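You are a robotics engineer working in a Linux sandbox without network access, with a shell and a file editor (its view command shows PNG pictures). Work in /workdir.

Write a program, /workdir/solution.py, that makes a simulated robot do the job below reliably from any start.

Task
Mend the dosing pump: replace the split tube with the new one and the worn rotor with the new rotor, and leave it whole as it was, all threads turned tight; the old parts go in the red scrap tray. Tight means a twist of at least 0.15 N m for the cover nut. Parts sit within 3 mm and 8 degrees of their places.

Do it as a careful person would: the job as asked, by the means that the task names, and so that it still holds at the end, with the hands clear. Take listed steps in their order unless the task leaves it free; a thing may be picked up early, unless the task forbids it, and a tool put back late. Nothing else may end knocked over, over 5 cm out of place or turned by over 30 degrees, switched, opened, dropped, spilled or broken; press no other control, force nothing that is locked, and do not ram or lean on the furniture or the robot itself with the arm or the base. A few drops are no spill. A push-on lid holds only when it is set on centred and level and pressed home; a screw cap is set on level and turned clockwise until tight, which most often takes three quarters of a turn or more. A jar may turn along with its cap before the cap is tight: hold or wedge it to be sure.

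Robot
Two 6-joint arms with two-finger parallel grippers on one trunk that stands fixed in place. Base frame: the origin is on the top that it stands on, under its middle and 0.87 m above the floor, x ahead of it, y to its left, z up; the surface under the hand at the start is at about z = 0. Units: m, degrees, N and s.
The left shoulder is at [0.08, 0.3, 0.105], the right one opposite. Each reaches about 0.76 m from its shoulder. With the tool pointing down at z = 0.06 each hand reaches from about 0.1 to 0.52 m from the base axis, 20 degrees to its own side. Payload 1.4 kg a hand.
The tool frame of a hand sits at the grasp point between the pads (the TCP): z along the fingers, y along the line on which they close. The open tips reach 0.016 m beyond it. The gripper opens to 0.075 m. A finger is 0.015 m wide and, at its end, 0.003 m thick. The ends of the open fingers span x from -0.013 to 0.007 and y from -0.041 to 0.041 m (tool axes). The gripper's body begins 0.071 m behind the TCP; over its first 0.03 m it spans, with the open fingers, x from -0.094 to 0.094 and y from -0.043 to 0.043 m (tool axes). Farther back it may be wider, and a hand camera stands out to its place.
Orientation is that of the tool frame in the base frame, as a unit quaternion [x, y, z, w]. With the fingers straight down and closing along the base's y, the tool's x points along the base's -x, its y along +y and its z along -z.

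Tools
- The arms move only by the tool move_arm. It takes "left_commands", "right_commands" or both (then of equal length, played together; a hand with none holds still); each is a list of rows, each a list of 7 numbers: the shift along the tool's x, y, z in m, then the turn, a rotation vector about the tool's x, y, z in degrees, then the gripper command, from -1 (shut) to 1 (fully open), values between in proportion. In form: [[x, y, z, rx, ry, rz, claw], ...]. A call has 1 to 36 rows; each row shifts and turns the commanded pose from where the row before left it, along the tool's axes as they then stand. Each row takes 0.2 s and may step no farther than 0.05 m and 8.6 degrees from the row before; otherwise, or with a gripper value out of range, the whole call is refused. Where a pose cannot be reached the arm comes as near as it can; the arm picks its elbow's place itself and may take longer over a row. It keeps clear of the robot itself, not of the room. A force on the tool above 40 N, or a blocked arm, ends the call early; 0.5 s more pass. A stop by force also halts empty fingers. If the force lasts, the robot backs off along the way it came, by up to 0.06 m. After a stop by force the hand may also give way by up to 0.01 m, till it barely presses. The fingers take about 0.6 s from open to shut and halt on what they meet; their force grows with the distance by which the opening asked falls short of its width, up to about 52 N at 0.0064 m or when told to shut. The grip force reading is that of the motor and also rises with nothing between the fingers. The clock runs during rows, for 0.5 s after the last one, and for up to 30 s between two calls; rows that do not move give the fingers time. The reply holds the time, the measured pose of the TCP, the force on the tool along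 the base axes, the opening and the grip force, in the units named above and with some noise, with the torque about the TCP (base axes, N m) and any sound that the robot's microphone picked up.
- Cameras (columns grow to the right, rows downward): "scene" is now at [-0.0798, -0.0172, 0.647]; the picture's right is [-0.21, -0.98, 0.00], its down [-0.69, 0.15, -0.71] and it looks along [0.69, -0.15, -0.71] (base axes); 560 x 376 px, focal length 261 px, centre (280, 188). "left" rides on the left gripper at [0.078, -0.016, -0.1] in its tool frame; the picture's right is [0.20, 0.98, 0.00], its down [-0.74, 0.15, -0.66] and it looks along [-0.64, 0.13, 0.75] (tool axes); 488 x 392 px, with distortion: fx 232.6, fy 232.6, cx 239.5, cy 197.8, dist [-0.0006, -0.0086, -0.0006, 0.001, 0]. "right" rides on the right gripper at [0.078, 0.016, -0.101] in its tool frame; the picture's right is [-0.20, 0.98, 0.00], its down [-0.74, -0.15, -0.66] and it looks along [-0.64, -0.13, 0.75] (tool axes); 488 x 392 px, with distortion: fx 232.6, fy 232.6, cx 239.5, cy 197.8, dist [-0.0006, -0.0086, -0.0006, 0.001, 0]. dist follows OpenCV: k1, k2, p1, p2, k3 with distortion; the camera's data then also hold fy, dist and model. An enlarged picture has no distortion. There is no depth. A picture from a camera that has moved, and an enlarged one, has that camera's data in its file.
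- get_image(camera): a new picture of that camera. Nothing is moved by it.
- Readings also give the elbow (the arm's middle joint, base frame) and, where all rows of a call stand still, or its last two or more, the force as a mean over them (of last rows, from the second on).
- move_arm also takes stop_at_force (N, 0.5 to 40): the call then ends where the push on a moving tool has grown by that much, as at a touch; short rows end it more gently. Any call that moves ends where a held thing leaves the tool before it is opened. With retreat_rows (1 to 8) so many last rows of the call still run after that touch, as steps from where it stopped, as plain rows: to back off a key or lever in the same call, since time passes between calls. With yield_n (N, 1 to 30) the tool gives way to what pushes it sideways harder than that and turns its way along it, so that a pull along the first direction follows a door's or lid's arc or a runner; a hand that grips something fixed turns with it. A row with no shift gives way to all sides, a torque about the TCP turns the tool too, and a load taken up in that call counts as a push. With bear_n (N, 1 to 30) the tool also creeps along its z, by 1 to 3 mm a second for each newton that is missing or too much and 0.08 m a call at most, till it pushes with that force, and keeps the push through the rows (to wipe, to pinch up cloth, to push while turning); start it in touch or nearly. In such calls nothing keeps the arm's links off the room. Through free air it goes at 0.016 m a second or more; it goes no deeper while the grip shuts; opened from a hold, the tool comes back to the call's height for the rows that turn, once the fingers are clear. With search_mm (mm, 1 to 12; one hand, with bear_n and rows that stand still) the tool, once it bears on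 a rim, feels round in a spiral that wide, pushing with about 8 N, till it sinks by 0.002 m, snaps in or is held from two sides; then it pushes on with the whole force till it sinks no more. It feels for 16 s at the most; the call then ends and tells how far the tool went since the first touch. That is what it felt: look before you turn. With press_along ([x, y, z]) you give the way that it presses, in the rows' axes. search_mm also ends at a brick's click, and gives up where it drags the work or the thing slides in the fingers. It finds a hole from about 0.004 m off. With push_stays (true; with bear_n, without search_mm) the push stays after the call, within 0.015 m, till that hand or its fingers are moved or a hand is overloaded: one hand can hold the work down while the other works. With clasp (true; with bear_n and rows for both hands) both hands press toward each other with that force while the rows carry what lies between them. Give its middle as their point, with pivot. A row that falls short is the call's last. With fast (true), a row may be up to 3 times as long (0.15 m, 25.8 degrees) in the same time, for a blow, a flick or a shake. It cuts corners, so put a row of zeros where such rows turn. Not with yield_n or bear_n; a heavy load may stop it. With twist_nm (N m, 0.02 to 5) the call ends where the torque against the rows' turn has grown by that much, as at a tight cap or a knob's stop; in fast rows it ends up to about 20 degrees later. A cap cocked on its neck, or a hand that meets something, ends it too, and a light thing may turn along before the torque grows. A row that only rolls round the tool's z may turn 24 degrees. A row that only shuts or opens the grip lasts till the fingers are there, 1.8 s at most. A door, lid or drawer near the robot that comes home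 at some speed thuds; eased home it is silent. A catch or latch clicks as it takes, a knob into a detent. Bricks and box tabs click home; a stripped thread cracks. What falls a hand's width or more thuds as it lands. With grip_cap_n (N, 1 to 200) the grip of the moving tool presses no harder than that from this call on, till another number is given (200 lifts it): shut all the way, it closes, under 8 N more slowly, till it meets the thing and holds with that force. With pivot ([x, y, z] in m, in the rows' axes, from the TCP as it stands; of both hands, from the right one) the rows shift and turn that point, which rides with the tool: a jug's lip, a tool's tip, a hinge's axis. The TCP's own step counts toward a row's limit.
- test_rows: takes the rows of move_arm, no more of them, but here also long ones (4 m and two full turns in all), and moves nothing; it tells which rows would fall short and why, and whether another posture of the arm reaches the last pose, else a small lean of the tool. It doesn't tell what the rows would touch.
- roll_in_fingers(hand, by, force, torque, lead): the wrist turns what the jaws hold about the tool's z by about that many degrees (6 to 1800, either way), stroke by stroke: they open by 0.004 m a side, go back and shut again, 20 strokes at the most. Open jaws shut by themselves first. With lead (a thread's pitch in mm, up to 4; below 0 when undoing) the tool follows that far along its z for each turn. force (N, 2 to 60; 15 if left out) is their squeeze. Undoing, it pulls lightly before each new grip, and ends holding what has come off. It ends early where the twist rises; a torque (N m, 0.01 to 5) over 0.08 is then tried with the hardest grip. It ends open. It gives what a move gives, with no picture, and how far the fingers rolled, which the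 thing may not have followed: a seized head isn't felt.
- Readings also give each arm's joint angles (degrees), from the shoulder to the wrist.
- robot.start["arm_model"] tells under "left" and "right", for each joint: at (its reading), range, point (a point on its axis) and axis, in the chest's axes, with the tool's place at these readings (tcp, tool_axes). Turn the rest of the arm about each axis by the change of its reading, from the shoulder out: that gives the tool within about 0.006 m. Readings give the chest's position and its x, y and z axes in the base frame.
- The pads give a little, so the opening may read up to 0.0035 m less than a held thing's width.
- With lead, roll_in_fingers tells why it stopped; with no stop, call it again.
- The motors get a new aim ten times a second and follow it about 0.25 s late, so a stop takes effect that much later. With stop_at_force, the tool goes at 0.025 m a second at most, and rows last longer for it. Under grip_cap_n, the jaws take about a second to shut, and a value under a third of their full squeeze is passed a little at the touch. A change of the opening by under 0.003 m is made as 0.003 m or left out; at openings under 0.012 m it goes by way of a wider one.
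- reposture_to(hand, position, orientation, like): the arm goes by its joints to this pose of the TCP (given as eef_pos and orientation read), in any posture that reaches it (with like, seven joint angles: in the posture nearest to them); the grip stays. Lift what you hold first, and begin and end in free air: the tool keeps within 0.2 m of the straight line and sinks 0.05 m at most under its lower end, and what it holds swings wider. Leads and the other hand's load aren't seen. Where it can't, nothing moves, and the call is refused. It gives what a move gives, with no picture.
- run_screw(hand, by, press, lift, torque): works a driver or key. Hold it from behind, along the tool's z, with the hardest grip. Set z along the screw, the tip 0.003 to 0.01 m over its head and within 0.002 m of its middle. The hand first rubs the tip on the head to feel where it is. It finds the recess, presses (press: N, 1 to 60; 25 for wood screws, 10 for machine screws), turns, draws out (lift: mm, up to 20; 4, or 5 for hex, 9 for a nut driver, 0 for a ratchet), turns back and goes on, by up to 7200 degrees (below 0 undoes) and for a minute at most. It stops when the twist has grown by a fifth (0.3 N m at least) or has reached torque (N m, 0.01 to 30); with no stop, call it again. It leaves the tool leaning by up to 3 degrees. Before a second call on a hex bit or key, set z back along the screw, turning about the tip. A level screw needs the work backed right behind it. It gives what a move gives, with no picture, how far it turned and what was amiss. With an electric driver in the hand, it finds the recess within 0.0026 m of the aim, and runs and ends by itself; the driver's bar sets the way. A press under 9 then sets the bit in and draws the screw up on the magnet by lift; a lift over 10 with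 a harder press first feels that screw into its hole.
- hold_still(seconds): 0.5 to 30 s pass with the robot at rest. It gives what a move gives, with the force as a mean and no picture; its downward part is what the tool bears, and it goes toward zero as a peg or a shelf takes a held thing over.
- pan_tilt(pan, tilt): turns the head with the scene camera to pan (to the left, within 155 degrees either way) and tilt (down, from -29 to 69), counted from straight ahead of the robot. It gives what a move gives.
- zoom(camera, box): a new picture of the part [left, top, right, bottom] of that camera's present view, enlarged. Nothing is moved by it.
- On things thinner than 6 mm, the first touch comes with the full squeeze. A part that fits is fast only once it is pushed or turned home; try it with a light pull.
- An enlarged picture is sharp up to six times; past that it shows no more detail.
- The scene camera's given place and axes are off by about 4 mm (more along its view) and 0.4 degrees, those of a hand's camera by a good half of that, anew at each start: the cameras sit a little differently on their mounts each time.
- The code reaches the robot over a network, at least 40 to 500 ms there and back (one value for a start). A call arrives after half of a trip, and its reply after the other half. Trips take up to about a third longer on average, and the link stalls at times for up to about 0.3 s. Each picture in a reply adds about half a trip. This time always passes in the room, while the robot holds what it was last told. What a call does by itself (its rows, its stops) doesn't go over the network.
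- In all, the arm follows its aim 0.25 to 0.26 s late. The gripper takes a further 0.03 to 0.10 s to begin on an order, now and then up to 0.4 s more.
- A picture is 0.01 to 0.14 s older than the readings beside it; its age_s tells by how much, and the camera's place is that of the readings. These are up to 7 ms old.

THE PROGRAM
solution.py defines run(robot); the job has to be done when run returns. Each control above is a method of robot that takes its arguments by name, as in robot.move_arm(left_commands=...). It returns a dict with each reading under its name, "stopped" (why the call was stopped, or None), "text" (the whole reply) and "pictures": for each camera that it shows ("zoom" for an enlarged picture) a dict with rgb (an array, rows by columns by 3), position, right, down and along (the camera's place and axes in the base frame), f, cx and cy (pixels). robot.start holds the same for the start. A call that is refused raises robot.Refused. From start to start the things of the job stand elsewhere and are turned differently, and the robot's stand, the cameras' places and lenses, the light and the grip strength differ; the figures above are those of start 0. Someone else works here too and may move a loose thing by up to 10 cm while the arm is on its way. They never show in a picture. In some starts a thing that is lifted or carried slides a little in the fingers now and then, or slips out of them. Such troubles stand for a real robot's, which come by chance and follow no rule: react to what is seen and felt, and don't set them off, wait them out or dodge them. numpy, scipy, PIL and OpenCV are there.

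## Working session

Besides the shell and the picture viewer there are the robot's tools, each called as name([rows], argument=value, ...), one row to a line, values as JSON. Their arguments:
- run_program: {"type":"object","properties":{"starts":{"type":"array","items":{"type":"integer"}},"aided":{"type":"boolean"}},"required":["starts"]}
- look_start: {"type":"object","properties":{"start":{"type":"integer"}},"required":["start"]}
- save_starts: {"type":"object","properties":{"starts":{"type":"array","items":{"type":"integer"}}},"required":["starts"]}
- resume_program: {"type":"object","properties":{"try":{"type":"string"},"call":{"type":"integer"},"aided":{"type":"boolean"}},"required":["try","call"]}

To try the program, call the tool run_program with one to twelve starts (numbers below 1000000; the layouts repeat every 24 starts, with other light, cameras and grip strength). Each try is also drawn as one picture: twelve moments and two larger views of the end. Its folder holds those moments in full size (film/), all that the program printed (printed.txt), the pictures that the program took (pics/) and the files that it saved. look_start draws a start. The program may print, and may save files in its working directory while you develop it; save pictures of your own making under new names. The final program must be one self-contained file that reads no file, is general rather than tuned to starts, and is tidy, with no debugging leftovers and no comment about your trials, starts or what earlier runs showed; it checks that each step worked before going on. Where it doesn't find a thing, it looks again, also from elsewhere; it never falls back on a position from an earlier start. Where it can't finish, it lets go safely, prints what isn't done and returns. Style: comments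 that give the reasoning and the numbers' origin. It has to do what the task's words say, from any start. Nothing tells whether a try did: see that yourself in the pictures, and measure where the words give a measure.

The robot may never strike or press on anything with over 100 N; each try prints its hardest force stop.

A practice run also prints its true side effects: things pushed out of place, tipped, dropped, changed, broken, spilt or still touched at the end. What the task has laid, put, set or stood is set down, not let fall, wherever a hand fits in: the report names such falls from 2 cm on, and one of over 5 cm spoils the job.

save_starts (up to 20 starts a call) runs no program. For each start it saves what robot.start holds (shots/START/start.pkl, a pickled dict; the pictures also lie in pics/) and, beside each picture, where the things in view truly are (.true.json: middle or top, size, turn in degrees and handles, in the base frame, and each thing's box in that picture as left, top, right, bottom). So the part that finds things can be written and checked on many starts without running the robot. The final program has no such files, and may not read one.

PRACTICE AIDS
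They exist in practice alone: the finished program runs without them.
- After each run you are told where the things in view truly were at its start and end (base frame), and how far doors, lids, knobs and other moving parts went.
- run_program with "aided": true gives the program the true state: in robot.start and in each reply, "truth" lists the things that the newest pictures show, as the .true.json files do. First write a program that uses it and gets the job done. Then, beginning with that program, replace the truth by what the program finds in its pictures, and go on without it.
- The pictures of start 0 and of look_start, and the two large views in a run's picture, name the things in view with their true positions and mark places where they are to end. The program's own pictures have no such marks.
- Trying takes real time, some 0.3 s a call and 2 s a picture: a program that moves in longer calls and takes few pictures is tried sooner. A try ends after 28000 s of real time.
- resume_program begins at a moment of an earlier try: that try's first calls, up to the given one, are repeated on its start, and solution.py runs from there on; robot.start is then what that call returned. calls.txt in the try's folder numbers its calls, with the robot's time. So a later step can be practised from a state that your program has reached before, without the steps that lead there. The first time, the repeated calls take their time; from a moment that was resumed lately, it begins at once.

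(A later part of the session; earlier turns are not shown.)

```bash
cd /workdir; cat src/g_job.py | sed -n 1,400p
```

```text
# ----------------------------------------------------------------------------------------------
# The job.
# ----------------------------------------------------------------------------------------------

class Missed(Exception):
    """A step went wrong in a way that a fresh look at that thing, if one is named, and a new try can mend."""

    def __init__(self, thing=None):
        super().__init__()
        self.thing = thing


PINCH = 0.008  # the pads hold a thing this far beyond the TCP
NUT_PINCH = (0, 0, 11)  # mm, high enough for the fingertips to clear the cover's knob
NUT_WIDTH = 0.029
OFF_NUT = 0.044  # an opening that passes round the nut, and the 38 mm knob below it
STUD_TOP = 0.102  # as in the pump's model
ABOVE_ALL = 0.12  # the whole pump is 0.109 high
LEANS = (0, 6, 12, 18, 24, 30, -8, -16)  # the farther out, the more the wrist needs the hand to lean
STEEP_LEANS = (-24, -32, 34, 38, 42, 46)  # these give too flat a view to fit a part, but will do to fetch it
TIPS = corners(fingers(0.02, '')[1:])  # the fingers open 10 mm to either side of what they take
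TIPPED = 60  # a thing that is tilted less than this can be taken and put down as if it stood
# The reading of the twist includes about 0.1 N m of the wrist's friction, so this leaves twice the
# 0.15 N m that are asked for. From 0.65 N m on the whole pump would turn on the bench.
TIGHT = 0.45
Stroke = namedtuple('Stroke', 'lean first last')  # the hand's lean on the nut, and its headings in the pump's frame


def pinch(point, facing, roll=0):
    """A point of a thing (mm), with the y axis along which the fingers close on it."""
    return shift(*np.array(point) * MM) @ turn('x', roll) @ turn('z', facing)


def grasp_of(thing, hold, lean, attitude=np.eye(4)):
    """The hand's pose in the frame of a thing that lies in this attitude; the tips stay 4 mm off the ground."""
    up = attitude[2, :3]
    if tilt(attitude) > TIPPED:
        lean += heading((up @ hold[:3, 2], -up @ hold[:3, 0]))
    grasp = hold @ turn('y', -lean) @ DOWN @ shift(z=-PINCH)
    return shift(*up * max(0.0, 0.004 + (thing.points @ up).min() - (moved(grasp, TIPS) @ up).min())) @ grasp


# The tube has 1 mm of play. It passes the top of the wall, 13 mm up, held back from it, and then
# slides down against the wall to pass the ribs behind its bar, 8 mm up.
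BY_TAB = dict(gates=((19, -1.3), (10, 0.2)),
              holds=[(pinch((0, -51.5, 27), facing), 26 if facing % 180 else 11) for facing in (0, 180, 90, 270)])
# The shaft's square begins 22 mm up. A rotor that has fallen over is taken by its ends or its faces.
BY_HUB = dict(period=180, rolls=(0, 90, -90, 180), gates=((27, 0),),
              holds=[(pinch((0, 0, 17), facing), 51 if facing % 180 else 20) for facing in (0, 180, 90, 270)]
              + [(pinch((0, 0, 12), facing, 90), 24) for facing in (0, 180)])
# The cover's hole meets the stud 28 mm up, and its skirt the wall 13 mm up.
BY_KNOB = dict(gates=((34, 0), (18, 0)),
               holds=[(pinch((0, 0, 41.5), 90 + turned), 38) for turned in sorted(range(-160, 181, 20), key=abs)])
# The nut meets the stud 11 mm up.
BY_RIM = dict(period=10, rolls=(0, 90, -90, 180), seat=NUT_SEAT, gates=((17, 0),),
              holds=[(pinch(NUT_PINCH, facing), 29) for facing in range(0, 360, 18)]
              + [(pinch((0, 0, 9), facing, 90), 18) for facing in (0, 180)])


class Job:
    """What is known of the bench, and the steps of the job."""

    def __init__(self, robot):
        self.robot = robot
        self.head = Eye(robot, 'scene')
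        self.right, self.left = self.arms = Arm(robot, 'right'), Arm(robot, 'left')
        self.pump = Thing('dosing pump', PUMP, 'blue', 0.25)
        self.tray = Thing('scrap tray', TRAY, 'red', 0.3, period=180)
        self.new_tube = Thing('new tube', NEW_TUBE, 'pale', 0.04, **BY_TAB)
        self.old_tube = Thing('split tube', OLD_TUBE, 'brown', 0.04, **BY_TAB)
        self.new_rotor = Thing('new rotor', NEW_ROTOR, 'orange', 0.07, **BY_HUB)
        self.old_rotor = Thing('worn rotor', OLD_ROTOR, 'black', 0.07, **BY_HUB)
        self.cover = Thing('pump cover', COVER, 'blue', 0.06, **BY_KNOB)
        self.nut = Thing('cover nut', NUT, 'black', 0.05, **BY_RIM)
        self.parts = (self.new_tube, self.old_tube, self.new_rotor, self.old_rotor, self.cover, self.nut)
        # The parts that are on the pump, each with its pose in the pump's frame.
        self.fitted = {thing: thing.seat for thing in (self.old_tube, self.old_rotor, self.cover, self.nut)}
        self.ready = set()  # the arms that have had their first look at the pump
        self.before = self.latest = None  # the head's first and last picture of the whole bench
        self.shunned = []  # poses of a hand at which its arm was blocked

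    # Looking ----------------------------------------------------------------------------------

    def assembly(self, but=None):
        return PUMP + [solid for thing, seat in self.fitted.items() if thing is not but
                       for solid in placed(thing.solids, seat)]

    def holder(self, thing):
        return next((arm for arm in self.arms if arm.load is thing), None)

    def where(self, thing):
        arm = self.holder(thing)
        if arm:
            return arm.hand @ arm.hold
        return self.pump.place @ self.fitted[thing] if thing in self.fitted else thing.place

    def loose(self, *but):
        """The things that lie on the bench, as far as they have been found."""
        return [thing for thing in (self.pump, self.tray, *self.parts)
                if thing.place is not None and thing not in (*self.fitted, *but) and not self.holder(thing)]

    def around(self, thing, place):
        """The other things that can hide or hinder one at a place; the tray's model is solid up to its rim."""
        return [other for other in (*self.loose(thing), *self.fitted)
                if other is not thing and not (other is self.tray and self.in_tray(thing, place))]

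    def in_tray(self, thing, place):
        return np.all(np.abs(moved(inverse(self.tray.place) @ place, thing.points)[:, :2]) < TRAY_FLOOR + 0.01)

    def park(self, arm):
        """Beside the bench, out of the head's view and of the other arm's way."""
        facing = 40 * np.sign(arm.foot[1])
        rest = hand_at(arm.foot * (1, 1, 0) + moved(turn('z', facing), (0.26, 0, 0.16)), facing, 12)
        if apart(arm.hand, rest)[0] > 0.03:
            arm.travel(rest, ABOVE_ALL)

    def overview(self):
        """The whole bench with the arms out of the way. A load isn't taken aside for it; then the last one serves."""
        if not any(arm.load for arm in self.arms):
            for arm in self.arms:
                self.park(arm)
            self.latest = self.head.photo(OVERVIEW, 0.03)
        return self.latest

    def search(self, eye, thing):
        """Look over the whole bench for a thing, then closely at each likely spot: its pose and share."""
        solids = self.assembly() if thing is self.pump else thing.solids
        astray = thing in self.parts and thing.place is not None  # it may have fallen, and lie anyhow
        rolls = thing.rolls if astray else (0,)
        overview = eye.photo(OVERVIEW, 0.03)
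        spots = list(likely_places(overview, coloured(overview, thing), thing.paint, thing, solids, rolls))
        if astray and eye is self.head:
            spots += likely_places(overview, changed(overview, self.before, thing), '', thing, solids, rolls)
        # Old and new parts have the same shape, so a fit right where another part lies is taken for that one.
        taken = [other.centre() for other in self.loose(thing, self.tray, self.pump) if astray]
        best = (None, 0.0)
        for _, groups in sorted(spots, key=lambda one: -one[0]):
            close = eye.photo(moved(groups[0][0], thing.points), 0.03)
            place, share = identify(close, thing, solids, groups, self.pump.place if astray else None)
            trace('search', close, solids, groups[0][0] if place is None else place, [], thing.name, _, [len(g) for g in groups], share, '' if place is None else (moved(place, thing.middle).round(3).tolist(), round(heading(place[:3, 0])), round(tilt(place))), truth(thing.name))
            if share > best[1] and all(np.linalg.norm(moved(place, thing.middle) - other) > 0.015 for other in taken):
                best = (place, share)
            if best[1] > CLEAR:
                break
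        return best

    def find(self, thing):
        """Search with the head, then with each hand from its side of the bench, to see behind things."""
        for eye in (self.head, *self.arms):
            for arm in self.arms:
                self.park(arm)
            if eye in self.arms:
                side = np.sign(eye.foot[1])
                eye.travel(eye.aloft(hand_at((0.38, 0.22 * side, 0), -75 * side), 0.17), ABOVE_ALL)
            place, share = self.search(eye, thing)
            if share > SEEN:
                thing.place = place
                return
        raise Trouble('the %s is not to be found' % thing.name)

    def sight_pump(self, arm, reach=0.004):
        """Learn from the pump where the hand truly is."""
        place, share = arm.look(self.assembly(), self.pump.place, arm.carried(), reach, (6, 6, 6, 15, 15, 15))
        say('pump', share, six(inverse(self.pump.place) @ place))
        if share < SEEN:
            raise Missed(self.pump)
        arm.is_at(self.pump.place @ inverse(place) @ arm.hand)

    def sight(self, arm, thing, reach=0.004):
        """Renew where a thing is for this hand."""
        if thing in self.fitted:
            return self.sight_pump(arm, reach)
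        others = arm.carried() + [(other.solids, self.where(other)) for other in self.around(thing, thing.place)]
        place, share = arm.look(thing.solids, thing.place, others, reach, (2, 2, 8, 15, 15, 6))
        say('sight', thing.name, share, six(inverse(thing.place) @ place))
        if share < SEEN:
            raise Missed(thing)
        thing.place = place

    def sight_load(self, arm):
        """Renew how the thing sits in the fingers, as it may have slid."""
        self.check_load(arm)
        guess = arm.hand @ arm.hold
        place, share = arm.look(arm.load.solids, guess, [(self.assembly(), self.pump.place)], 0.004, (1, 1, 1, 2, 2, 2))
        say('load', arm.load.name, share, six(inverse(guess) @ place))
        if share > SEEN - 0.05:  # the fingers' shadow dulls some edges; without a fit, the last one stands
            arm.hold = inverse(arm.hand) @ place

    def check_seated(self, arm, thing):
        """Look at a fitted part by itself. If it isn't home, note how it sits and have the step done again."""
        self.sight_pump(arm)
        home, others = self.where(thing), [(self.assembly(thing), self.pump.place)]
        place, share = arm.look(thing.solids, home, others, 0.004, (0.5, 0.5, 2, 2, 2, 4))
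        say('seated', thing.name, share, six(inverse(self.where(thing)) @ place), truth(thing.name), truth('dosing pump'))
        if share < SEEN:
            raise Missed()
        distance, angle = apart(home @ shift(*thing.middle), place @ shift(*thing.middle))
        if distance > 0.003 or angle > 6:  # the job allows 3 mm and 8 degrees
            self.fitted[thing] = inverse(self.pump.place) @ place
            raise Missed()

    def get_ready(self, arm):
        """Clear the way for an arm; the first time, it also checks its camera and its readings."""
        self.park(self.left if arm is self.right else self.right)
        if arm in self.ready:
            return
        axis = self.pump.place[:3, 3]
        for aside in (0, 35, -35):
            arm.travel(arm.aloft(hand_at(axis, arm.bearing(axis) + aside), 0.14), 0.135)
            if arm.calibrate():
                break
        self.sight_pump(arm, 0.03)
        self.ready.add(arm)

    # Planning ---------------------------------------------------------------------------------

    def attitude(self, thing):
        """How a thing is to be put down: upright, unless it is tipped over."""
        place = self.where(thing)
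        return place if tilt(place) > TIPPED else turn('z', heading(place[:3, 0]))

    def free_spots(self, thing, near, attitude):
        """Places on the bare bench with room for a thing, turned any way about z, the best first."""
        overview = self.overview()
        bare = bare_bench(overview)
        if thing in self.loose():
            bare |= covered(overview, thing.body(), 0.012)
        for other in self.loose(thing):
            bare &= 1 - covered(overview, other.body() * (1, 1, 0), 0)
        free = cv2.distanceTransform(np.pad(bare, 1), cv2.DIST_L2, 5)[1:-1, 1:-1] * CELL
        way = np.linalg.norm(BENCH - near[:2], axis=2)
        spots = []
        for turned in range(-150, 181, 30):
            lying = thing.lying(turn('z', turned) @ attitude)
            shape = np.zeros((61, 61), np.uint8)
            cv2.fillConvexPoly(shape, cv2.convexHull(np.int32(moved(lying, thing.points)[:, 1::-1] / CELL + 30.5)), 1)
            room = cv2.erode(free, shape)
            # 3 cm all round is plenty, and wider stretches are better kept for what comes later.
            cost = np.maximum(6 * (0.03 - room), 0.7 * (room - 0.03)) + abs(turned) / 3000 + way / 3
            cost[room < 0.008] = np.inf
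            for _ in range(12):
                if np.isfinite(cost.min()):
                    spot = BENCH[np.unravel_index(cost.argmin(), cost.shape)]
                    spots.append((cost.min(), shift(*spot) @ lying))
                    cost[np.linalg.norm(BENCH - spot, axis=2) < 0.04] = np.inf
        return [spot for _, spot in sorted(spots, key=lambda one: one[0])]

    def scrap_spots(self, thing):
        """Places on the scrap tray's floor, which is 4 mm up, those with most room round them first."""
        others = [moved(inverse(self.tray.place), other.body())[:, :2]
                  for other in self.loose(thing, self.tray, self.pump)]
        spots, lying = [], thing.lying(self.attitude(thing))
        for x, y, yaw in product((-0.03, 0, 0.03), np.arange(-0.075, 0.076, 0.015), range(0, 360, 30)):
            spot = shift(x, y, 0.004) @ turn('z', yaw) @ lying
            rim = cv2.convexHull(moved(spot, thing.points)[:, :2].astype(np.float32))
            room = (TRAY_FLOOR - np.abs(rim[:, 0])).min()
            for point in np.vstack([*others, (1, 1)])[::15]:
                room = min(room, -cv2.pointPolygonTest(rim, tuple(map(float, point)), True))
            # The rotor goes first, and to one end, which leaves room for the tube.
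            if room > 0.006 and (thing is self.old_tube or abs(y) > 0.055):
                spots.append((room, self.tray.place @ spot))
        return [spot for _, spot in sorted(spots, key=lambda one: -one[0])]

    def seats(self, thing):
        return [self.pump.place @ thing.seat @ turn('z', yaw) for yaw in range(0, 360, thing.period)]

    def headroom(self, place):
        """How far a thing has to go straight up from a place: off the stud, or over the tray's rim."""
        if np.linalg.norm((place - self.pump.place)[:2, 3]) < 0.02:
            return max(STUD_TOP + 0.006 - place[2, 3], 0.01)
        return 0.045

    def serves(self, thing, place, arm, grasp, width):
        """Whether an arm can take or leave a thing there with that grasp, and touch nothing else."""
        hand = place @ grasp
        body, tips = moved(hand, BULK), moved(hand, TIPS + np.sign(TIPS) * (0, width / 2, 0))
        points = moved(place, thing.points)
        # The hand keeps off the bench and the arms' feet.
        if body[:, 2].min() < min(0, points[:, 2].min()) + 0.008:
            return False
        if any(np.linalg.norm((body - one.foot)[:, :2], axis=1).min() < 0.075 for one in self.arms):
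            return False
        # The leaflet stands behind everything else, 0.56 m ahead or more, and leans back by 0.55 in 1.
        if (body[:, 0] - 0.55 * body[:, 2]).max() > max(0.56, points[:, 0].max()):
            return False
        # Leaning sideways by over 37 degrees, the lower finger would meet the bench first.
        if abs(hand[2, 1]) > 0.6 or any(np.all(np.less(apart(hand, other), (0.03, 10))) for other in self.shunned):
            return False
        if any(other.touches(self.where(other), body, 0.008) or other.touches(self.where(other), tips, MM)
               for other in self.around(thing, place)) or self.tray.touches(self.tray.place, body, 0.008):
            return False
        return arm.spare(hand, shift(z=self.headroom(place)) @ hand) > 4

    def grasps(self, thing, attitude, places, leans):
        """Each arm, grasp and width that serve at one of some places: the nearer arm and the least lean first."""
        arms = sorted(self.arms, key=lambda arm: np.linalg.norm(places[0][:3, 3] - arm.foot))
        ways = [(arm, grasp_of(thing, hold, lean, attitude), width * MM)
                for arm, lean, (hold, width) in product(arms, leans, thing.holds)]
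        return [way for way in ways if any(self.serves(thing, place, *way) for place in places)]

    def plan(self, thing, ways, goals):
        """The first of these ways that serves at a goal too, and that goal; None if there is none."""
        for first in range(0, len(goals), 12):
            for way, goal in product(ways, goals[first:first + 12]):
                if self.serves(thing, goal, *way):
                    return *way, goal
        return None

    # Taking and leaving -----------------------------------------------------------------------

    def reach_round(self, arm, thing, grasp, width):
        """Bring the open fingers round a thing, looking again on the way down."""
        self.get_ready(arm)
        arm.grip(min(OPEN, width + 0.02))
        start = self.where(thing)
        just_over = moved(start, thing.points)[:, 2].max() - (start @ grasp @ shift(z=PINCH))[2, 3] + 0.012
        across = (start @ grasp)[:3, 1]
        away = (UP - across * across[2]) / (1 - across[2] ** 2)  # upward, but square to the way the fingers close
        for height, reach in ((max(self.headroom(start), just_over + 0.01), 0.03), (just_over, 0.004), (0, 0.004)):
            start = self.where(thing)
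            hand = shift(*away * height) @ start @ grasp
            if not (arm.travel(arm.aloft(hand, 0), ABOVE_ALL) if height > just_over else arm.settle(hand)):
                self.shunned.append(start @ grasp)
                raise Missed()
            self.sight(arm, thing, reach)
            if apart(start, self.where(thing))[0] > reach + 0.005:  # it has been moved
                raise Missed()
        arm.settle(self.where(thing) @ grasp)

    def take(self, arm, thing, grasp, width):
        """Shut and lift. The pads' give reads up to 3.5 mm short, so a width within 4 mm is the right one."""
        if abs(arm.grip(0) - width) > 0.004:
            raise Missed(thing)
        thing.place = self.where(thing)
        self.fitted.pop(thing, None)
        arm.load, arm.hold, arm.bite = thing, inverse(arm.hand) @ thing.place, arm.width
        arm.hold[1, 3] -= (arm.hold @ grasp @ shift(z=PINCH))[1, 3]  # the fingers centre what they close on
        arm.line(shift(z=self.headroom(thing.place)) @ arm.as_true(arm.aim), step=0.006)
        say('lifted', thing.name, arm.lag(), arm.width, truth(thing.name))
        self.check_load(arm)

    def check_load(self, arm):
        """Fingers that have closed beyond their first bite have lost what they held."""
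        if arm.width < arm.bite - 0.004:
            thing, arm.load = arm.load, None
            thing.place = arm.hand @ arm.hold
            say('LOST', thing.name, truth(thing.name))
            raise Missed(thing)

    def let_go(self, arm):
        """Ease the push, open just enough to clear the thing, and rise."""
        arm.line(shift(z=arm.lag() - 0.002) @ arm.as_true(arm.aim))
        thing, arm.load = arm.load, None
        thing.place = arm.hand @ arm.hold
        arm.grip(min(OPEN, arm.bite + 0.016))
        arm.line(shift(z=max(self.headroom(thing.place), 0.03)) @ arm.hand, step=0.01)

    def carry(self, arm, place):
        """Take the load to a place, passing 1 cm over the pump's stud."""
        arrived = arm.travel(place @ inverse(arm.hold), STUD_TOP + 0.01)
        self.check_load(arm)
        if not arrived:
            self.shunned.append(shift(z=-self.headroom(place)) @ place @ inverse(arm.hold))
            raise Missed()

    def set_down(self, arm, goal, base=None):
        """Lower the load by feel; base is the thing that it goes into, which gets a last look."""
        thing = arm.load
        self.carry(arm, shift(z=0.045) @ goal)
        self.sight_load(arm)
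        if base:
            within = inverse(base.place) @ goal
            self.sight(arm, base, 0.025)
            goal = base.place @ within
        if not arm.settle(shift(z=0.012) @ goal @ inverse(arm.hold), 0.0015):
            self.shunned.append(goal @ inverse(arm.hold))
            raise Missed()
        arm.touch_down(0.036)
        self.check_load(arm)
        self.let_go(arm)
        self.sight(arm, thing, 0.008)
        say('set', thing.name, six(inverse(goal) @ thing.place), truth(thing.name))

    # Fitting parts ----------------------------------------------------------------------------

    def over_seat(self, arm, seat, height):
        return self.pump.place @ shift(z=height) @ seat @ inverse(arm.hold)

    def off_seat(self, arm, seat):
        return inverse(self.pump.place @ seat) @ arm.hand @ arm.hold

    def line_up(self, arm, seat, height):
        """Look at the pump and the load, and correct, until there is little left to correct."""
        for reach in (0.012, 0.004, 0.004, 0.004):
            self.sight_pump(arm, reach)
            self.sight_load(arm)
            off = self.off_seat(arm, seat)
            say('line up', height, six(off))
```

```bash
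cd /workdir; cat src/g_job.py | sed -n 400,750p
```

```text
            say('line up', height, six(off))
            arm.settle(self.over_seat(arm, seat, height), 0.5 * MM)
            if np.hypot(*off[:2, 3]) < 0.0015 and apart(off, np.eye(4))[1] < 1:
                break

    def sink(self, arm, seat, height):
        """Ease the load down to a height above its seat. True if it got there.

        Each step aims 4 mm lower, about 3 N for these soft arms, and adds sideways what the last one
        missed. A load that is caught would stick if it were dragged, so it hops from try to try, along
        a spiral of up to 2.5 mm and turned to and fro by up to 3.5 degrees.
        """
        trim, caught = np.zeros(2), 0
        level = self.off_seat(arm, seat)[2, 3]
        while caught < 30:
            far = np.sqrt(caught / 30)
            aside = 0.0025 * far * np.array([np.cos(caught * 0.9), np.sin(caught * 0.9)])
            target = self.over_seat(arm, shift(*aside) @ seat, max(level - 0.004, height - 0.002) - 0.003 * far)
            target[:3, :3] = turn('z', 3.5 * far * np.sin(caught * 2))[:3, :3] @ target[:3, :3]
            hop = [0.007 + 0.003 * far] * 2 if caught > 1 else []
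            arm.play([arm.as_read(shift(*trim, up) @ target) for up in (*hop, 0)])
            self.check_load(arm)
            trim = np.clip(trim + (target - arm.hand)[:2, 3], -0.005, 0.005)
            now = self.off_seat(arm, seat)[2, 3]
            say('  sink', caught, six(self.off_seat(arm, seat)), trim * 1000)
            if now < height + 0.002:
                say('sunk', height, caught)
                return True
            level, caught = (now, 0) if now < level - 0.001 else (level, caught + 1)
        say('CAUGHT', height, level)
        return False

    def lower_in(self, arm, seat, end=0.0):
        """From above the stud through each gate down to end, above the seat. True if it got there."""
        thing = arm.load
        over = self.headroom(self.pump.place @ seat)
        self.carry(arm, self.pump.place @ shift(z=over) @ seat)
        if over > thing.gates[0, 0] + 0.01:
            self.line_up(arm, seat, over)
            arm.line(self.over_seat(arm, seat, thing.gates[0, 0]), step=0.005)
        for (gate, back), below in zip(thing.gates, [*thing.gates[1:, 0], end]):
            self.line_up(arm, shift(y=back) @ seat, gate)
            if not self.sink(arm, shift(y=back) @ seat, below):
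                return False
        return True

    def insert(self, arm, goal):
        """Lower the load onto its seat, press it, let go and check it."""
        thing, seat = arm.load, inverse(self.pump.place) @ goal
        if not self.lower_in(arm, seat):
            raise Missed()
        arm.line(shift(z=-0.008) @ arm.as_true(arm.aim), step=0.004)  # press it home with about 7 N
        self.let_go(arm)
        self.fitted[thing] = seat
        self.check_seated(arm, thing)

    # The nut ----------------------------------------------------------------------------------

    def turner(self):
        """The arm nearer to the pump; in doubt the one on the scrap tray's side, where the bench is free."""
        between = 0.75 * self.pump.place[:3, 3] + 0.25 * self.tray.place[:3, 3]
        return min(self.arms, key=lambda arm: np.linalg.norm(between - arm.foot))

    def nut_grasp(self, facing, lean):
        return grasp_of(self.nut, pinch(NUT_PINCH, facing), lean)

    def on_nut(self, facing, lean, height):
        return self.pump.place @ NUT_SEAT @ shift(z=height) @ self.nut_grasp(facing, lean)

    def stroke(self, arm):
        """The longest anticlockwise turn on the nut that the wrist allows without much lean.

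        The nut stands up to 7 mm above its seat while it turns, and is tried by a pull at the last heading.
        A leaning hand holds it less well, so each degree of lean has to gain 1.6 degrees of turn.
        """
        ahead = arm.bearing(self.pump.place[:3, 3]) - heading(self.pump.place[:3, 0])

        def end(lean, side, height):
            reached = takewhile(lambda facing: arm.spare(self.on_nut(facing, lean, height)) > 4,
                                ahead + side * np.arange(4, 113, 8))
            return [ahead, *reached][-1]

        strokes = [Stroke(lean, end(lean, -1, 0.008), end(lean, 1, 0.022)) for lean in range(0, 26, 4)]
        return max(strokes, key=lambda stroke: stroke.last - stroke.first - 1.6 * stroke.lean)

    def nut_height(self):
        return self.fitted[self.nut][2, 3] - NUT_SEAT[2, 3]

    def facing(self, arm, stroke):
        """The hand's present heading on the nut, counted like those of the stroke."""
        middle = (stroke.first + stroke.last) / 2
        return middle + wrap(heading((inverse(self.pump.place) @ arm.hand)[:3, 1]) - 90 - middle)

    def arc(self, arm, stroke, end, step):
        """Steps round the nut from the present heading to end."""
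        start = self.facing(arm, stroke)
        return [arm.as_read(self.on_nut(facing, stroke.lean, self.nut_height()))
                for facing in np.linspace(start, end, int(abs(end - start) / step) + 2)[1:]]

    def turned_nut(self, degrees):
        """Keep count of how high the nut stands: its thread rises 1 mm in a turn."""
        self.fitted[self.nut] = NUT_SEAT @ shift(z=np.clip(self.nut_height() + degrees / 360 * MM, 0, 0.007))

    def reach_nut(self, arm):
        self.get_ready(arm)
        lean, first, last = stroke = self.stroke(arm)
        say('stroke', lean, last - first)
        self.reach_round(arm, self.nut, self.nut_grasp((first + last) / 2, lean), NUT_WIDTH)
        return stroke

    def grip_nut(self, arm, stroke, facing, look):
        """Open, go round to a heading and shut there. The pump creeps a little, so look at times."""
        arm.play([OFF_NUT, *self.arc(arm, stroke, facing, 20)], fast=True)
        for higher in (0, 0.002, 0.004):  # too low, the fingers shut on the cover's knob
            if look or higher:
                self.sight_pump(arm)
            arm.settle(self.on_nut(facing, stroke.lean, self.nut_height() + higher), 0.0012)
            if abs(arm.grip(0) - NUT_WIDTH) < 0.004:
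                return
            say('MISSED grip', arm.width)
            arm.grip(OFF_NUT)
        raise Missed(self.pump)

    def comes_off(self, arm):
        """Try the nut by aiming 10 mm higher, which the soft arm turns into a pull of 7 N at most.

        The arm's give can look like a rise, so a likely one is pulled farther and measured against the pump.
        """
        level, start = arm.reading[2, 3], shift(z=arm.lag()) @ arm.aim
        arm.play([shift(z=0.005) @ start, shift(z=0.01) @ start])
        say('pull', arm.reading[2, 3] - level, arm.width, truth('cover nut'), truth('dosing pump'))
        if arm.reading[2, 3] - level > 0.0035:
            arm.play([shift(z=0.014) @ start])
            self.sight_pump(arm)
            height = self.off_seat(arm, NUT_SEAT)[2, 3]
            say('PULLED', height, truth('cover nut'), truth('dosing pump'))
            if height > 0.0115:  # the stud ends 11 mm above the nut's seat
                return True
        arm.play([shift(z=0.005) @ start, start])
        return False

    def unscrew(self, arm):
        """Stroke by stroke, with a pull after each, so that the nut is in the fingers when it comes free."""
        lean, first, last = stroke = self.reach_nut(arm)
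        arm.hold = inverse(self.nut_grasp(last, lean))
        for count in range(30):
            self.grip_nut(arm, stroke, first, count % 3 == 0)
            self.turned_nut(last - first)
            arm.play(self.arc(arm, stroke, last, 16), fast=True)
            if self.comes_off(arm):
                del self.fitted[self.nut]
                arm.load, arm.bite = self.nut, NUT_WIDTH
                return self.check_load(arm)
        raise Trouble('the nut does not come off')

    def start_thread(self, arm):
        """Set the nut on the stud, 6 mm above its seat, and turn it under a light push until it holds.

        The thread catches within 30 degrees, so the middle 80 of the arc that the wrist allows will do.
        """
        def within_reach(seat):
            return arm.spare(self.over_seat(arm, seat, 0.001), self.over_seat(arm, seat, 0.017)) > 3

        clockwise = [NUT_SEAT @ turn('z', -yaw) for yaw in range(0, 720, 8)]
        seats = max((list(arc) for reached, arc in groupby(clockwise, within_reach) if reached), key=len)
        seats = seats[max(0, len(seats) - 11) // 2:][:11]
        say('first turn', 8 * len(seats))
        if not self.lower_in(arm, seats[0], 0.006):
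            raise Missed()
        arm.line(self.over_seat(arm, seats[0], 0.001))
        arm.play([arm.as_read(self.over_seat(arm, seat, 0.001)) for seat in seats[1:]], twist_nm=TIGHT)
        self.check_load(arm)
        if self.comes_off(arm):
            raise Missed()
        self.let_go(arm)
        self.fitted[self.nut] = NUT_SEAT @ shift(z=0.006)

    def turn_in(self, arm, stroke):
        """One clockwise stroke. True once the nut is tight.

        A stop on torque can come from the joints' friction too. So from there it goes on by 3 degrees
        at a time, reading the twist at rest, and after 48 degrees without a rise it speeds up again.
        """
        self.turned_nut(stroke.first - stroke.last)
        for _ in range(6):
            if self.facing(arm, stroke) < stroke.first + 10 \
                    or arm.play(self.arc(arm, stroke, stroke.first, 8), twist_nm=0.25):
                break
            for step in self.arc(arm, stroke, stroke.first, 3)[:16]:
                arm.play([step])
                say('cinch', arm.twist, truth('cover nut'), truth('dosing pump'))
                if arm.twist > TIGHT:
                    return True
        return False

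    def tighten(self):
        """A rise of the twist counts as tight only if the nut is then seen down on the cover."""
        arm = self.turner()
        stroke = self.reach_nut(arm)
        for count in range(30):
            self.grip_nut(arm, stroke, stroke.last, count % 3 == 0)
            say('tighten', count, arm.twist, arm.width, truth('cover nut'), truth('dosing pump'))
            if self.turn_in(arm, stroke):
                self.fitted[self.nut] = NUT_SEAT
                arm.grip(OFF_NUT)
                arm.line(shift(z=0.025) @ arm.hand)
                return self.check_seated(arm, self.nut)
        raise Trouble('the nut does not get tight')

    # The steps --------------------------------------------------------------------------------

    def move(self, thing, goals, finish, leans=LEANS):
        """Take a thing, unless it is held, to one of the places that goals() lists, and finish there."""
        for _ in range(3):
            aims, arm, start = goals(), self.holder(thing), self.where(thing)
            ways = [(arm, inverse(arm.hold), arm.bite)] if arm else self.grasps(thing, start, [start], leans)
            plan = direct = self.plan(thing, ways, aims)
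            if aims and not direct:
                # The wrist can't turn that far or the arm can't reach: set it down between and take it anew.
                onward = self.grasps(thing, self.attitude(thing), aims[:24], leans)
                stops = self.free_spots(thing, moved(start, thing.middle), self.attitude(thing))
                stops = [stop for stop in stops if self.plan(thing, onward, [stop])]
                plan = self.plan(thing, ways, stops)
                if not plan and not arm:
                    plan = self.plan(thing, self.grasps(thing, start, [start], LEANS + STEEP_LEANS), stops)
            if not plan:
                break
            arm, grasp, width, goal = plan
            say('plan', thing.name, arm.name, round(heading(grasp[:3, 1]) - 90), round(180 - tilt(self.where(thing) @ grasp)), round(180 - tilt(goal @ grasp)), width, six(goal), bool(direct))
            if arm.load is None:
                self.reach_round(arm, thing, grasp, width)
                self.take(arm, thing, grasp, width)
            if direct:
                return finish(arm, goal)
            self.set_down(arm, goal)
        raise Trouble('the %s is out of reach' % thing.name)

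    def back_off(self, arm):
        """Open fingers that carry nothing, and rise straight up clear of everything."""
        if arm.load is None and arm.jaw == 0:
            arm.grip(min(OPEN, arm.width + 0.016))
        rise = STUD_TOP + 0.006 - moved(arm.hand, arm.lowest())[:, 2].min()
        if rise > 0:
            arm.line(shift(z=rise) @ arm.hand, step=0.006)

    def attempt(self, step):
        """Each step goes on from what is known, so after a miss it is enough to look and begin it again."""
        for _ in range(12):
            try:
                return step()
            except Missed as missed:
                say('MISSED', missed.thing and missed.thing.name, ' < '.join(f.name for f in __import__('traceback').extract_tb(sys.exc_info()[2])[:1:-1]), missed.thing and truth(missed.thing.name))
                for arm in self.arms:
                    self.back_off(arm)
                if missed.thing:
                    self.find(self.pump if missed.thing in self.fitted else missed.thing)
        raise Trouble('it went wrong again and again')

    def survey(self):
        """Aim the head at the middle of the bench and find what lies there."""
        toward = np.array([*BENCH.mean((0, 1)), 0]) - self.head.camera()[:3, 3]
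        self.robot.pan_tilt(pan=heading(toward), tilt=heading((np.hypot(*toward[:2]), -toward[2])))
        self.head.wide = Picture(self.robot.get_image(camera='scene')['pictures']['scene'])
        for thing in (self.pump, self.tray, self.new_tube, self.new_rotor):
            self.find(thing)
        self.before = self.overview()

    def set_upright(self, thing):
        """Roll a thing that has fallen over by leaning the hand one way to take it and the other to leave it.

        The hand's body allows 66 degrees, and the thing drops the rest of a quarter turn by itself.
        """
        place = self.where(thing)
        if tilt(place) > TIPPED:
            rolled = min((place @ turn('x', roll) for roll in (66, -66)), key=tilt)
            self.move(thing, lambda: self.free_spots(thing, moved(place, thing.middle), rolled), self.set_down,
                      (0, 12, -12, 24, 30, 36, 42, -24, -28, -32))
            raise Missed(thing)

    def lay_by(self, thing):
        """The handiest place for what comes off the pump is 18 cm beside it, toward the arm that works there."""
        beside = self.pump.place[:3, 3] + (0, np.copysign(0.18, self.turner().foot[1]), 0)
        self.move(thing, lambda: self.free_spots(thing, beside, self.attitude(thing)), self.set_down)

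    def take_off(self, thing):
        if thing is self.nut and thing in self.fitted:
            self.unscrew(self.turner())
        self.set_upright(thing)
        self.lay_by(thing)

    def scrap(self, thing):
        self.move(thing, lambda: self.scrap_spots(thing), lambda arm, goal: self.set_down(arm, goal, self.tray))
        if not self.in_tray(thing, thing.place):
            raise Missed(thing)

    def put_in(self, thing):
        self.set_upright(thing)
        self.move(thing, lambda: self.seats(thing), self.insert)

    def put_nut_on(self):
        """The hand leans as it will for the strokes, or more if the nut lies far out."""
        self.set_upright(self.nut)
        self.move(self.nut, lambda: self.seats(self.nut), lambda arm, _: self.start_thread(arm),
                  leans=range(self.stroke(self.turner()).lean, max(LEANS), 4))

    def steps(self):
        return [('look over the bench', self.survey),
                ('take the nut off', lambda: self.take_off(self.nut)),
                ('take the cover off', lambda: self.take_off(self.cover)),
                ('scrap the worn rotor', lambda: self.scrap(self.old_rotor)),
                ('scrap the split tube', lambda: self.scrap(self.old_tube)),
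                ('fit the new tube', lambda: self.put_in(self.new_tube)),
                ('fit the new rotor', lambda: self.put_in(self.new_rotor)),
                ('put the cover on', lambda: self.put_in(self.cover)),
                ('put the nut on', self.put_nut_on),
                ('tighten the nut', self.tighten)]

    def clear(self, arm):
        """Leave a hand empty and out of the way. What it can't lay by, it lowers until something bears it."""
        if arm.load:
            with suppress(Exception):
                self.lay_by(arm.load)
        if arm.load:
            arm.touch_down(arm.hand[2, 3])
            self.let_go(arm)
        self.back_off(arm)
        self.park(arm)


def run(robot):
    job = Job(robot)
    steps = job.steps()
    try:
        while steps:
            checkpoint(job, steps)
            job.attempt(steps[0][1])
            del steps[0]
        print('The pump is mended, and the old parts are in the scrap tray.')
    except Exception as trouble:  # whatever it is, the hands still have to be cleared
        say('CRASH', ' < '.join('%s:%d' % (f.name, f.lineno) for f in __import__('traceback').extract_tb(sys.exc_info()[2])[::-1]), repr(trouble))
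        print('Stopped: %s. Not done: %s.' % (trouble, ', '.join(name for name, _ in steps)))
    for arm in job.arms:
        try:
            job.clear(arm)
        except Exception as trouble:
            print('The %s arm could not be parked: %s.' % (arm.name, trouble))
```

```bash
cd /workdir; cat src/e_arm.py src/f_things.py
```

```text
# ----------------------------------------------------------------------------------------------
# One arm with its hand and camera.
# ----------------------------------------------------------------------------------------------

class Trouble(Exception):
    """A step that did not work and can't be put right."""


JOINTS = [0, 1, 3, 4, 5, 6]  # the readings list seven joints, of which the third is not there
DOWN = pose(np.diag([-1.0, 1.0, -1.0]))
OPEN = 0.075
# Points on the fingers' carriages and on the camera, in the tool frame.
BULK = MM * np.array([*product(range(-95, 6, 20), range(-60, 61, 20), [-54]),
                      *product((62, 94), (-30, 0, 30), (-86, -118))])


def hand_at(position, facing, lean=0.0):
    """Fingers down, the camera looking toward a heading, the tips leaning that way by lean."""
    return shift(*position) @ turn('z', facing) @ turn('y', -lean) @ DOWN


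class Arm(Eye):
    def __init__(self, robot, side):
        super().__init__(robot, side)
        start = robot.start
        model = start['arm_model'][side]
        self.rest = np.array(model['at'])[JOINTS]
        self.limits = np.array(model['range'], float)[JOINTS]
        self.limits[2, 0] = 31  # the elbow is straight at 13 degrees; this keeps 7 mm of stretch to make up for sag
        self.pivots, self.axes = np.array(model['point'])[JOINTS], unit(np.array(model['axis'])[JOINTS])
        self.chest = pose(np.array(start['chest axes']).T, start['chest position'])
        self.tool = pose(Rotation.from_matrix(np.array(model['tool_axes']).T).as_matrix(), model['tcp'])
        self.foot = moved(self.chest, self.pivots[0])
        self.note(start)
        self.mount = inverse(self.reading) @ self.wide.camera
        self.offset, self.skew = np.zeros(3), np.eye(3)
        self.jaw, self.aim = OPEN, self.reading
        self.load = self.hold = self.bite = None  # the thing in the fingers, its pose in the tool frame, its width

    def note(self, reply):
        side = self.name
        self.reading = pose(Rotation.from_quat(reply[side + '_orientation']).as_matrix(), reply[side + '_eef_pos'])
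        self.angles = np.array(reply[side + '_joint angles'])[JOINTS]
        self.width = reply[side + '_width']
        self.twist = -np.array(reply[side + '_wrist_torque']) @ self.reading[:3, 2]  # clockwise, seen from behind
        return reply

    # The motors' reading and the hand's true pose differ by an offset and a skew of some degrees. The
    # skew comes from the joints beyond the first, so it swings round with the arm. Both change slowly
    # with the posture, and each look at the pump renews them.
    @property
    def hand(self):
        return self.as_true(self.reading)

    def swing(self, position):
        return turn('z', self.bearing(position))[:3, :3]

    def as_true(self, reading):
        swing = self.swing(reading[:3, 3])
        return pose(swing @ self.skew @ swing.T @ reading[:3, :3], reading[:3, 3] + self.offset)

    def as_read(self, hand):
        swing = self.swing(hand[:3, 3] - self.offset)
        return pose(swing @ self.skew.T @ swing.T @ hand[:3, :3], hand[:3, 3] - self.offset)

    def is_at(self, hand):
        swing = self.swing(self.reading[:3, 3])
        self.offset = hand[:3, 3] - self.reading[:3, 3]
        self.skew = swing.T @ rigid(hand)[:3, :3] @ self.reading[:3, :3].T @ swing

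    def bearing(self, position):
        return heading(np.asarray(position)[:2] - self.foot[:2])

    def forward(self, angles):
        """The tool's pose at these joint angles, and its rate of change per radian of each."""
        frame, axes, pivots = self.chest, [], []
        turns = Rotation.from_rotvec(self.axes * np.radians(angles - self.rest)[:, None]).as_matrix()
        for axis, pivot, rotation in zip(self.axes, self.pivots, turns):
            axes.append(frame[:3, :3] @ axis)
            pivots.append(moved(frame, pivot))
            frame = frame @ pose(rotation, pivot - rotation @ pivot)
        frame = frame @ self.tool
        return frame, np.vstack([np.cross(axes, frame[:3, 3] - np.array(pivots)).T, np.transpose(axes)])

    def solve(self, hand):
        """Joint angles for a true pose, and the degrees left to the nearest joint's end."""
        goal = self.as_read(hand)
        angles = self.rest.copy()
        swing = self.bearing(goal[:3, 3])
        angles[0] += np.sign(self.axes[0, 2]) * (swing - self.bearing(moved(self.chest, self.tool[:3, 3])))
        angles[5] = np.sign(self.axes[5, 2]) * wrap(heading(goal[:3, 1]) - 90 - swing)
        for _ in range(25):
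            frame, rates = self.forward(angles)
            miss = np.r_[goal[:3, 3] - frame[:3, 3], Rotation.from_matrix(goal[:3, :3] @ frame[:3, :3].T).as_rotvec()]
            if np.abs(miss).max() < 2e-5:
                angles[5] = wrap(angles[5])
                return angles, float(np.minimum(angles - self.limits[:, 0], self.limits[:, 1] - angles).min())
            step = np.degrees(np.linalg.solve(rates.T @ rates + 1e-6 * np.eye(6), rates.T @ miss))
            angles += step * min(1.0, 25 / np.abs(step).max())
        return angles, -90.0

    def play(self, steps, **options):
        """Go through steps, each a pose (as read) to aim at or a width to set the jaw to. False if stopped."""
        rows, limits = [], np.array([0.048, 8.4]) * (3 if options.get('fast') else 1)  # just within a row's limits
        for step in steps:
            if np.ndim(step) == 0:
                self.jaw, step = step, self.aim
            for there in straight(self.aim, step, *limits):
                change, self.aim = inverse(self.aim) @ there, there
                spin = Rotation.from_matrix(change[:3, :3]).as_rotvec(degrees=True)
                rows.append([round(float(v), 6) for v in (*change[:3, 3], *spin, 2 * self.jaw / OPEN - 1)])
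        for first in range(0, len(rows), 36):
            reply = self.note(self.robot.move_arm(**{self.name + '_commands': rows[first:first + 36]}, **options))
            if reply['stopped'] or 'out of reach' in reply['text']:
                self.aim = self.reading
                break
        return not reply['stopped']

    def line(self, hand, step=0.015):
        return self.play(straight(self.aim, self.as_read(hand), step, 6))

    def settle(self, hand, within=0.7 * MM):
        """Sag and friction leave the tool off its aim, so add what is missing. False if it is blocked."""
        short = np.zeros(3)
        for _ in range(4):
            distance, angle = apart(self.hand, hand)
            if distance < within and angle < 0.5:
                break
            self.aim = self.reading
            self.line(hand)
            short += (hand - self.hand)[:3, 3]
            if np.linalg.norm(short) > 0.014:  # more than sag explains, and 10 N on whatever is in the way
                return False
        self.aim = self.as_read(hand)
        return True

    def lag(self):
        """How far the tool stays above its aim: beyond 4 mm or so it rests on something."""
        return self.reading[2, 3] - self.aim[2, 3]

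    def touch_down(self, depth):
        """Go down by 6 mm, or 4 N, at a time until the hand rests on something or has gone that deep."""
        for _ in np.arange(0, depth, 0.006):
            if not self.line(shift(z=-0.006) @ self.as_true(self.aim), step=0.004) or self.lag() > 0.005:
                break

    def spare(self, *hands):
        return min(self.solve(hand)[1] for hand in hands)

    def lowest(self):
        """The points of the hand and its load, in the tool frame."""
        points = np.vstack([corners(fingers(OPEN, '')[1:]), BULK])
        return np.vstack([points, moved(self.hold, self.load.points)]) if self.load else points

    def aloft(self, hand, height):
        """The pose above this one, tipped outward no more than the wrist needs, that clears a height."""
        points = self.lowest()
        wrist = moved(hand, (0, 0, -0.165))  # where the last two joints' axes meet
        about = shift(*hand[:3, 3]) @ turn('z', self.bearing(wrist))
        for tip in range(0, 50, 4):
            tipped = about @ turn('y', -tip) @ inverse(about) @ hand
            tipped = shift(z=max(0.0, height - moved(tipped, points)[:, 2].min())) @ tipped
            if self.spare(tipped) > 2:
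                return tipped
        raise Trouble('a place is out of the %s arm\'s reach' % self.name)

    def travel(self, hand, height):
        """Rise, go over by the joints, which keeps each within its range, and come down on a true pose."""
        first, last = (self.solve(self.aloft(end, height))[0] for end in (self.hand, hand))
        stops = [self.angles]
        for share in np.linspace(0, 1, 5):
            over = self.forward(first + (last - first) * share)[0]
            stops.append(self.solve(self.aloft(self.as_true(over), height))[0])
        stops.append(self.solve(hand)[0])
        path = [self.forward(a + (b - a) * k)[0] for a, b in zip(stops, stops[1:]) for k in np.linspace(0, 1, 60)]
        effort = np.cumsum([0] + [max(d / 0.03, a / 7) for d, a in map(apart, path, path[1:])])
        marks = np.linspace(0, effort[-1], int(effort[-1]) + 2)[1:]
        self.aim = path[0]
        steps = [path[min(len(path) - 1, i)] for i in np.searchsorted(effort, marks)]
        return self.play(steps) and self.settle(hand, 0.002)

    def grip(self, width):
        self.play([width])
        return self.width

    def camera(self):
        return self.hand @ self.mount

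    def photo(self, points, margin):
        picture = super().photo(points, margin)
        picture.blind = [(fingers(self.width, 'hidden'), inverse(self.mount))]
        return picture

    def carried(self):
        return [(self.load.solids, self.hand @ self.hold)] if self.load else []

    def look(self, solids, guess, others, reach, spread):
        """Fit a thing in a new picture, and if that goes badly in a wider one: its pose and share."""
        best = (guess, 0.0)
        for reach, spread in ((reach, spread), (reach + 0.02, np.maximum(spread, (5, 5, 5, 10, 10, 10)))):
            picture = self.photo(moved(guess, corners(solids)), max(reach, 0.008))
            result = fit(picture, solids, guess, others, reach, spread)
            trace('look', picture, solids, result[0], others, result[1])
            if result[1] > best[1] + 0.05:
                best = result
            if best[1] > CLEAR:
                break
        return best

    def calibrate(self):
        """The camera sits a few millimetres off its given place; the fingertips show by how much."""
        tips = fingers(self.width, 'black')
        picture = super().photo(moved(self.hand, corners(tips[1::2])), 0.01)
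        place, share = fit(picture, tips, self.hand, reach=0.007, spread=(0.01, 0.01, 0.01, 4, 4, 4))
        trace('calibrate', picture, tips, place, [], share, ((inverse(self.hand) @ place)[:3, 3] / MM).round(1))
        if share > 0.6:
            self.mount = inverse(place) @ self.camera()
        return share > 0.6


# ----------------------------------------------------------------------------------------------
# The things of the job, and how they are found on the bench.
# ----------------------------------------------------------------------------------------------

class Thing:
    """What is known of a thing: its looks, how to hold it, where it belongs and where it is.

    paint and bulk: the colour that gives it away, and the most that a patch of it measures across.
    period: the turn after which it looks the same. rolls: the turns about x in which it can lie.
    holds: each pinch that the hand may take it by, with its width between the fingers (mm).
    gates: heights above its seat at which it is lined up before it enters a narrower gap, each with
    the shift along y at which it goes in best (mm).
    """

    def __init__(self, name, solids, paint, bulk, period=360, rolls=(0,), holds=(), seat=DECK, gates=()):
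        self.name, self.solids, self.paint, self.bulk, self.period = name, solids, paint, bulk, period
        self.rolls, self.holds, self.seat, self.gates = rolls, holds, seat, np.array(gates) * MM
        self.points = corners(solids)
        self.middle = (self.points.min(0) + self.points.max(0)) / 2
        self.hull = Solid('', self.points / MM)
        self.place = None

    def body(self):
        return moved(self.place, self.points)

    def centre(self):
        return moved(self.place, self.middle)

    def touches(self, place, points, margin):
        """Whether any of these points comes within a margin of the thing at that place."""
        points = moved(inverse(place), points)
        return self.hull.gap(points).min() < margin and any(solid.gap(points).min() < margin for solid in self.solids)

    def lying(self, attitude):
        """The pose that is turned like this one, with its middle over the origin and its lowest point level with it."""
        turned = pose(attitude[:3, :3])
        return shift(*-moved(turned, self.middle)[:2], -moved(turned, self.points)[:, 2].min()) @ turned


# The stretch of bench that the arms reach, seen from above in cells of 2.5 mm.
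CELL = 0.0025
BENCH = np.stack(np.meshgrid(np.arange(0.08, 0.64, CELL), np.arange(-0.48, 0.48, CELL), indexing='ij'), -1)
OVERVIEW = [(x, y, 0) for x, y in product(BENCH[[0, -1], 0, 0], BENCH[0, [0, -1], 1])]


def from_above(picture, height):
    """The colour of each cell of the bench, true for what is at that height, and whether it is in view."""
    seen = moved(inverse(picture.camera), np.dstack([BENCH, np.full(BENCH.shape[:2], height)]))
    flat = picture.pixels(seen)
    return picture.colours(flat), np.all((flat > 0) & (flat < picture.size), axis=2) & (seen[..., 2] > 0)


def bare_bench(picture):
    """Cells in easy reach that are even in colour, and not the dark board that carries the robot."""
    rgb, shown = from_above(picture, 0)
    logs = np.log(cv2.medianBlur(rgb.astype(np.uint8), 5).astype(np.float32) + 8)
    even = cv2.morphologyEx(logs, cv2.MORPH_GRADIENT, np.ones((3, 3), np.uint8)).max(2) < 0.15
    even &= shown & (np.abs(BENCH[..., 1]) < 0.36) & (BENCH[..., 0] < 0.62)
    light = logs.max(2)
    return np.uint8(even & (light > np.median(light[even & (BENCH[..., 0] > 0.25)]) - 0.4))


def covered(picture, points, margin):
    """The cells of the bench that lie behind these points in a picture, or within a margin of that."""
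    eye = picture.camera[:3, 3]
    behind = eye + (points - eye) * eye[2] / (eye[2] - points[:, 2:])
    cells = np.zeros(BENCH.shape[:2], np.uint8)
    cv2.fillConvexPoly(cells, cv2.convexHull(np.int32((behind[:, 1::-1] - BENCH[0, 0, ::-1]) / CELL)), 1)
    return cv2.dilate(cells, np.ones((3, 3), np.uint8), iterations=int(margin / CELL))


def coloured(picture, thing):
    """How much each cell looks like a patch of the thing's paint."""
    rgb, shown = from_above(picture, thing.middle[2])
    tone, like = shade(thing.paint, cv2.GaussianBlur(rgb, (0, 0), 0.6))
    side = int(thing.bulk / CELL) | 1
    return like * shown * ramp(tone - cv2.morphologyEx(tone, cv2.MORPH_OPEN, np.ones((side, side), np.uint8)), 0.1, 0.3)


def changed(picture, before, thing):
    """How much each cell differs from an earlier picture, apart from the exposure."""
    now, then = (np.log(cv2.GaussianBlur(from_above(one, thing.middle[2])[0], (0, 0), 0.6) + 8)
                 for one in (picture, before))
    return ramp(np.abs(now - then - np.median(now - then, (0, 1))).max(2), 0.12, 0.25)


def likely_places(picture, patch, paint, thing, solids, rolls):
    """The spots where a patch has the shape of the thing's parts in that paint, the best first.

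    Gives for each its score and, for each roll, the poses that would explain it.
    """
    half = int(np.linalg.norm(thing.points - thing.middle, axis=1).max() / CELL) + 6
    middle = np.array([*BENCH.mean((0, 1)), thing.middle[2]])
    cells = middle + CELL * np.array(list(product(range(-half, half + 1), range(-half, half + 1), [0])))
    rays = unit(moved(inverse(picture.camera), cells))
    kinds = [(roll, yaw) for roll in rolls for yaw in range(0, max(thing.period, 180 * (roll % 180 > 0)), 10)]
    poses = [shift(z=0.002) @ thing.lying(turn('z', yaw) @ turn('x', roll)) for roll, yaw in kinds]
    overlap = []
    for place in poses:
        paints = first_hit([(solids, inverse(picture.camera) @ shift(*middle[:2]) @ place)], rays)[0]
        paints = paints.reshape(2 * half + 1, -1)
        shape = np.float32(np.char.startswith(paints, paint) & (paints != ''))
        near = cv2.dilate(np.float32(paints != ''), np.ones((9, 9)))
        both, found = (cv2.filter2D(np.float32(patch), -1, mask, borderType=cv2.BORDER_CONSTANT)
                       for mask in (shape, near))
        overlap.append(both / (shape.sum() + found - both + 1))
    overlap = np.array(overlap)
    if thing.place is not None:  # what was moved or has fallen is seldom more than 20 cm from where it was
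        overlap /= 1 + (np.linalg.norm(BENCH - thing.centre()[:2], axis=2) / 0.2) ** 4
    for _ in range(4):
        spot = BENCH[np.unravel_index(overlap.argmax(), overlap.shape)[1:]]
        close = np.linalg.norm(BENCH - spot, axis=2) < 0.6 * half * CELL
        scores, spots = overlap[:, close].max(1), BENCH[close][overlap[:, close].argmax(1)]
        if scores.max() < 0.08:
            return
        groups = [[k for k in np.argsort(-scores) if kinds[k][0] == roll] for roll in rolls]
        yield scores.max(), [[shift(*spots[k]) @ poses[k] for k in group if scores[k] > 0.8 * scores[group[0]]]
                             for group in groups]
        overlap[:, close] = 0


def best_fit(picture, solids, guesses, spread):
    best = (None, 0.0)
    for guess in guesses:
        best = max(best, fit(picture, solids, guess, reach=0.015, spread=spread), key=lambda one: one[1])
        if best[1] > 0.75:
            break
    return best


def identify(picture, thing, solids, groups, pump):
    """The pose among groups of guesses that explains a close picture best, and its share.

    Lying flat on the bench counts a little more than the same share in a pose with more freedom. Given
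    the pump's place, the thing may also lean on something or lie on the pump, nearer along the same ray.
    """
    flat, loose = (0.2, 0.2, 10, 15, 15, 1), (10, 10, 10, 15, 15, 8)
    results = [(*best_fit(picture, solids, guesses, flat), 0.04) for guesses in groups]
    if pump is not None:
        middle = moved(groups[0][0], thing.middle)
        ray = picture.camera[:3, 3] - middle
        for level in (0, 0.05, 0.08):  # the bench, the pump's deck and wall, its cover
            raised = shift(*ray * level / ray[2])
            if level == 0 or np.linalg.norm((moved(raised, middle) - pump[:3, 3])[:2]) < 0.09:
                results += [(*best_fit(picture, solids, [raised @ guess for guess in guesses], loose), 0)
                            for guesses in groups]
    say('  shares', [round(r[1], 2) for r in results])
    return max(results, key=lambda one: one[1] + one[2])[:2]
```

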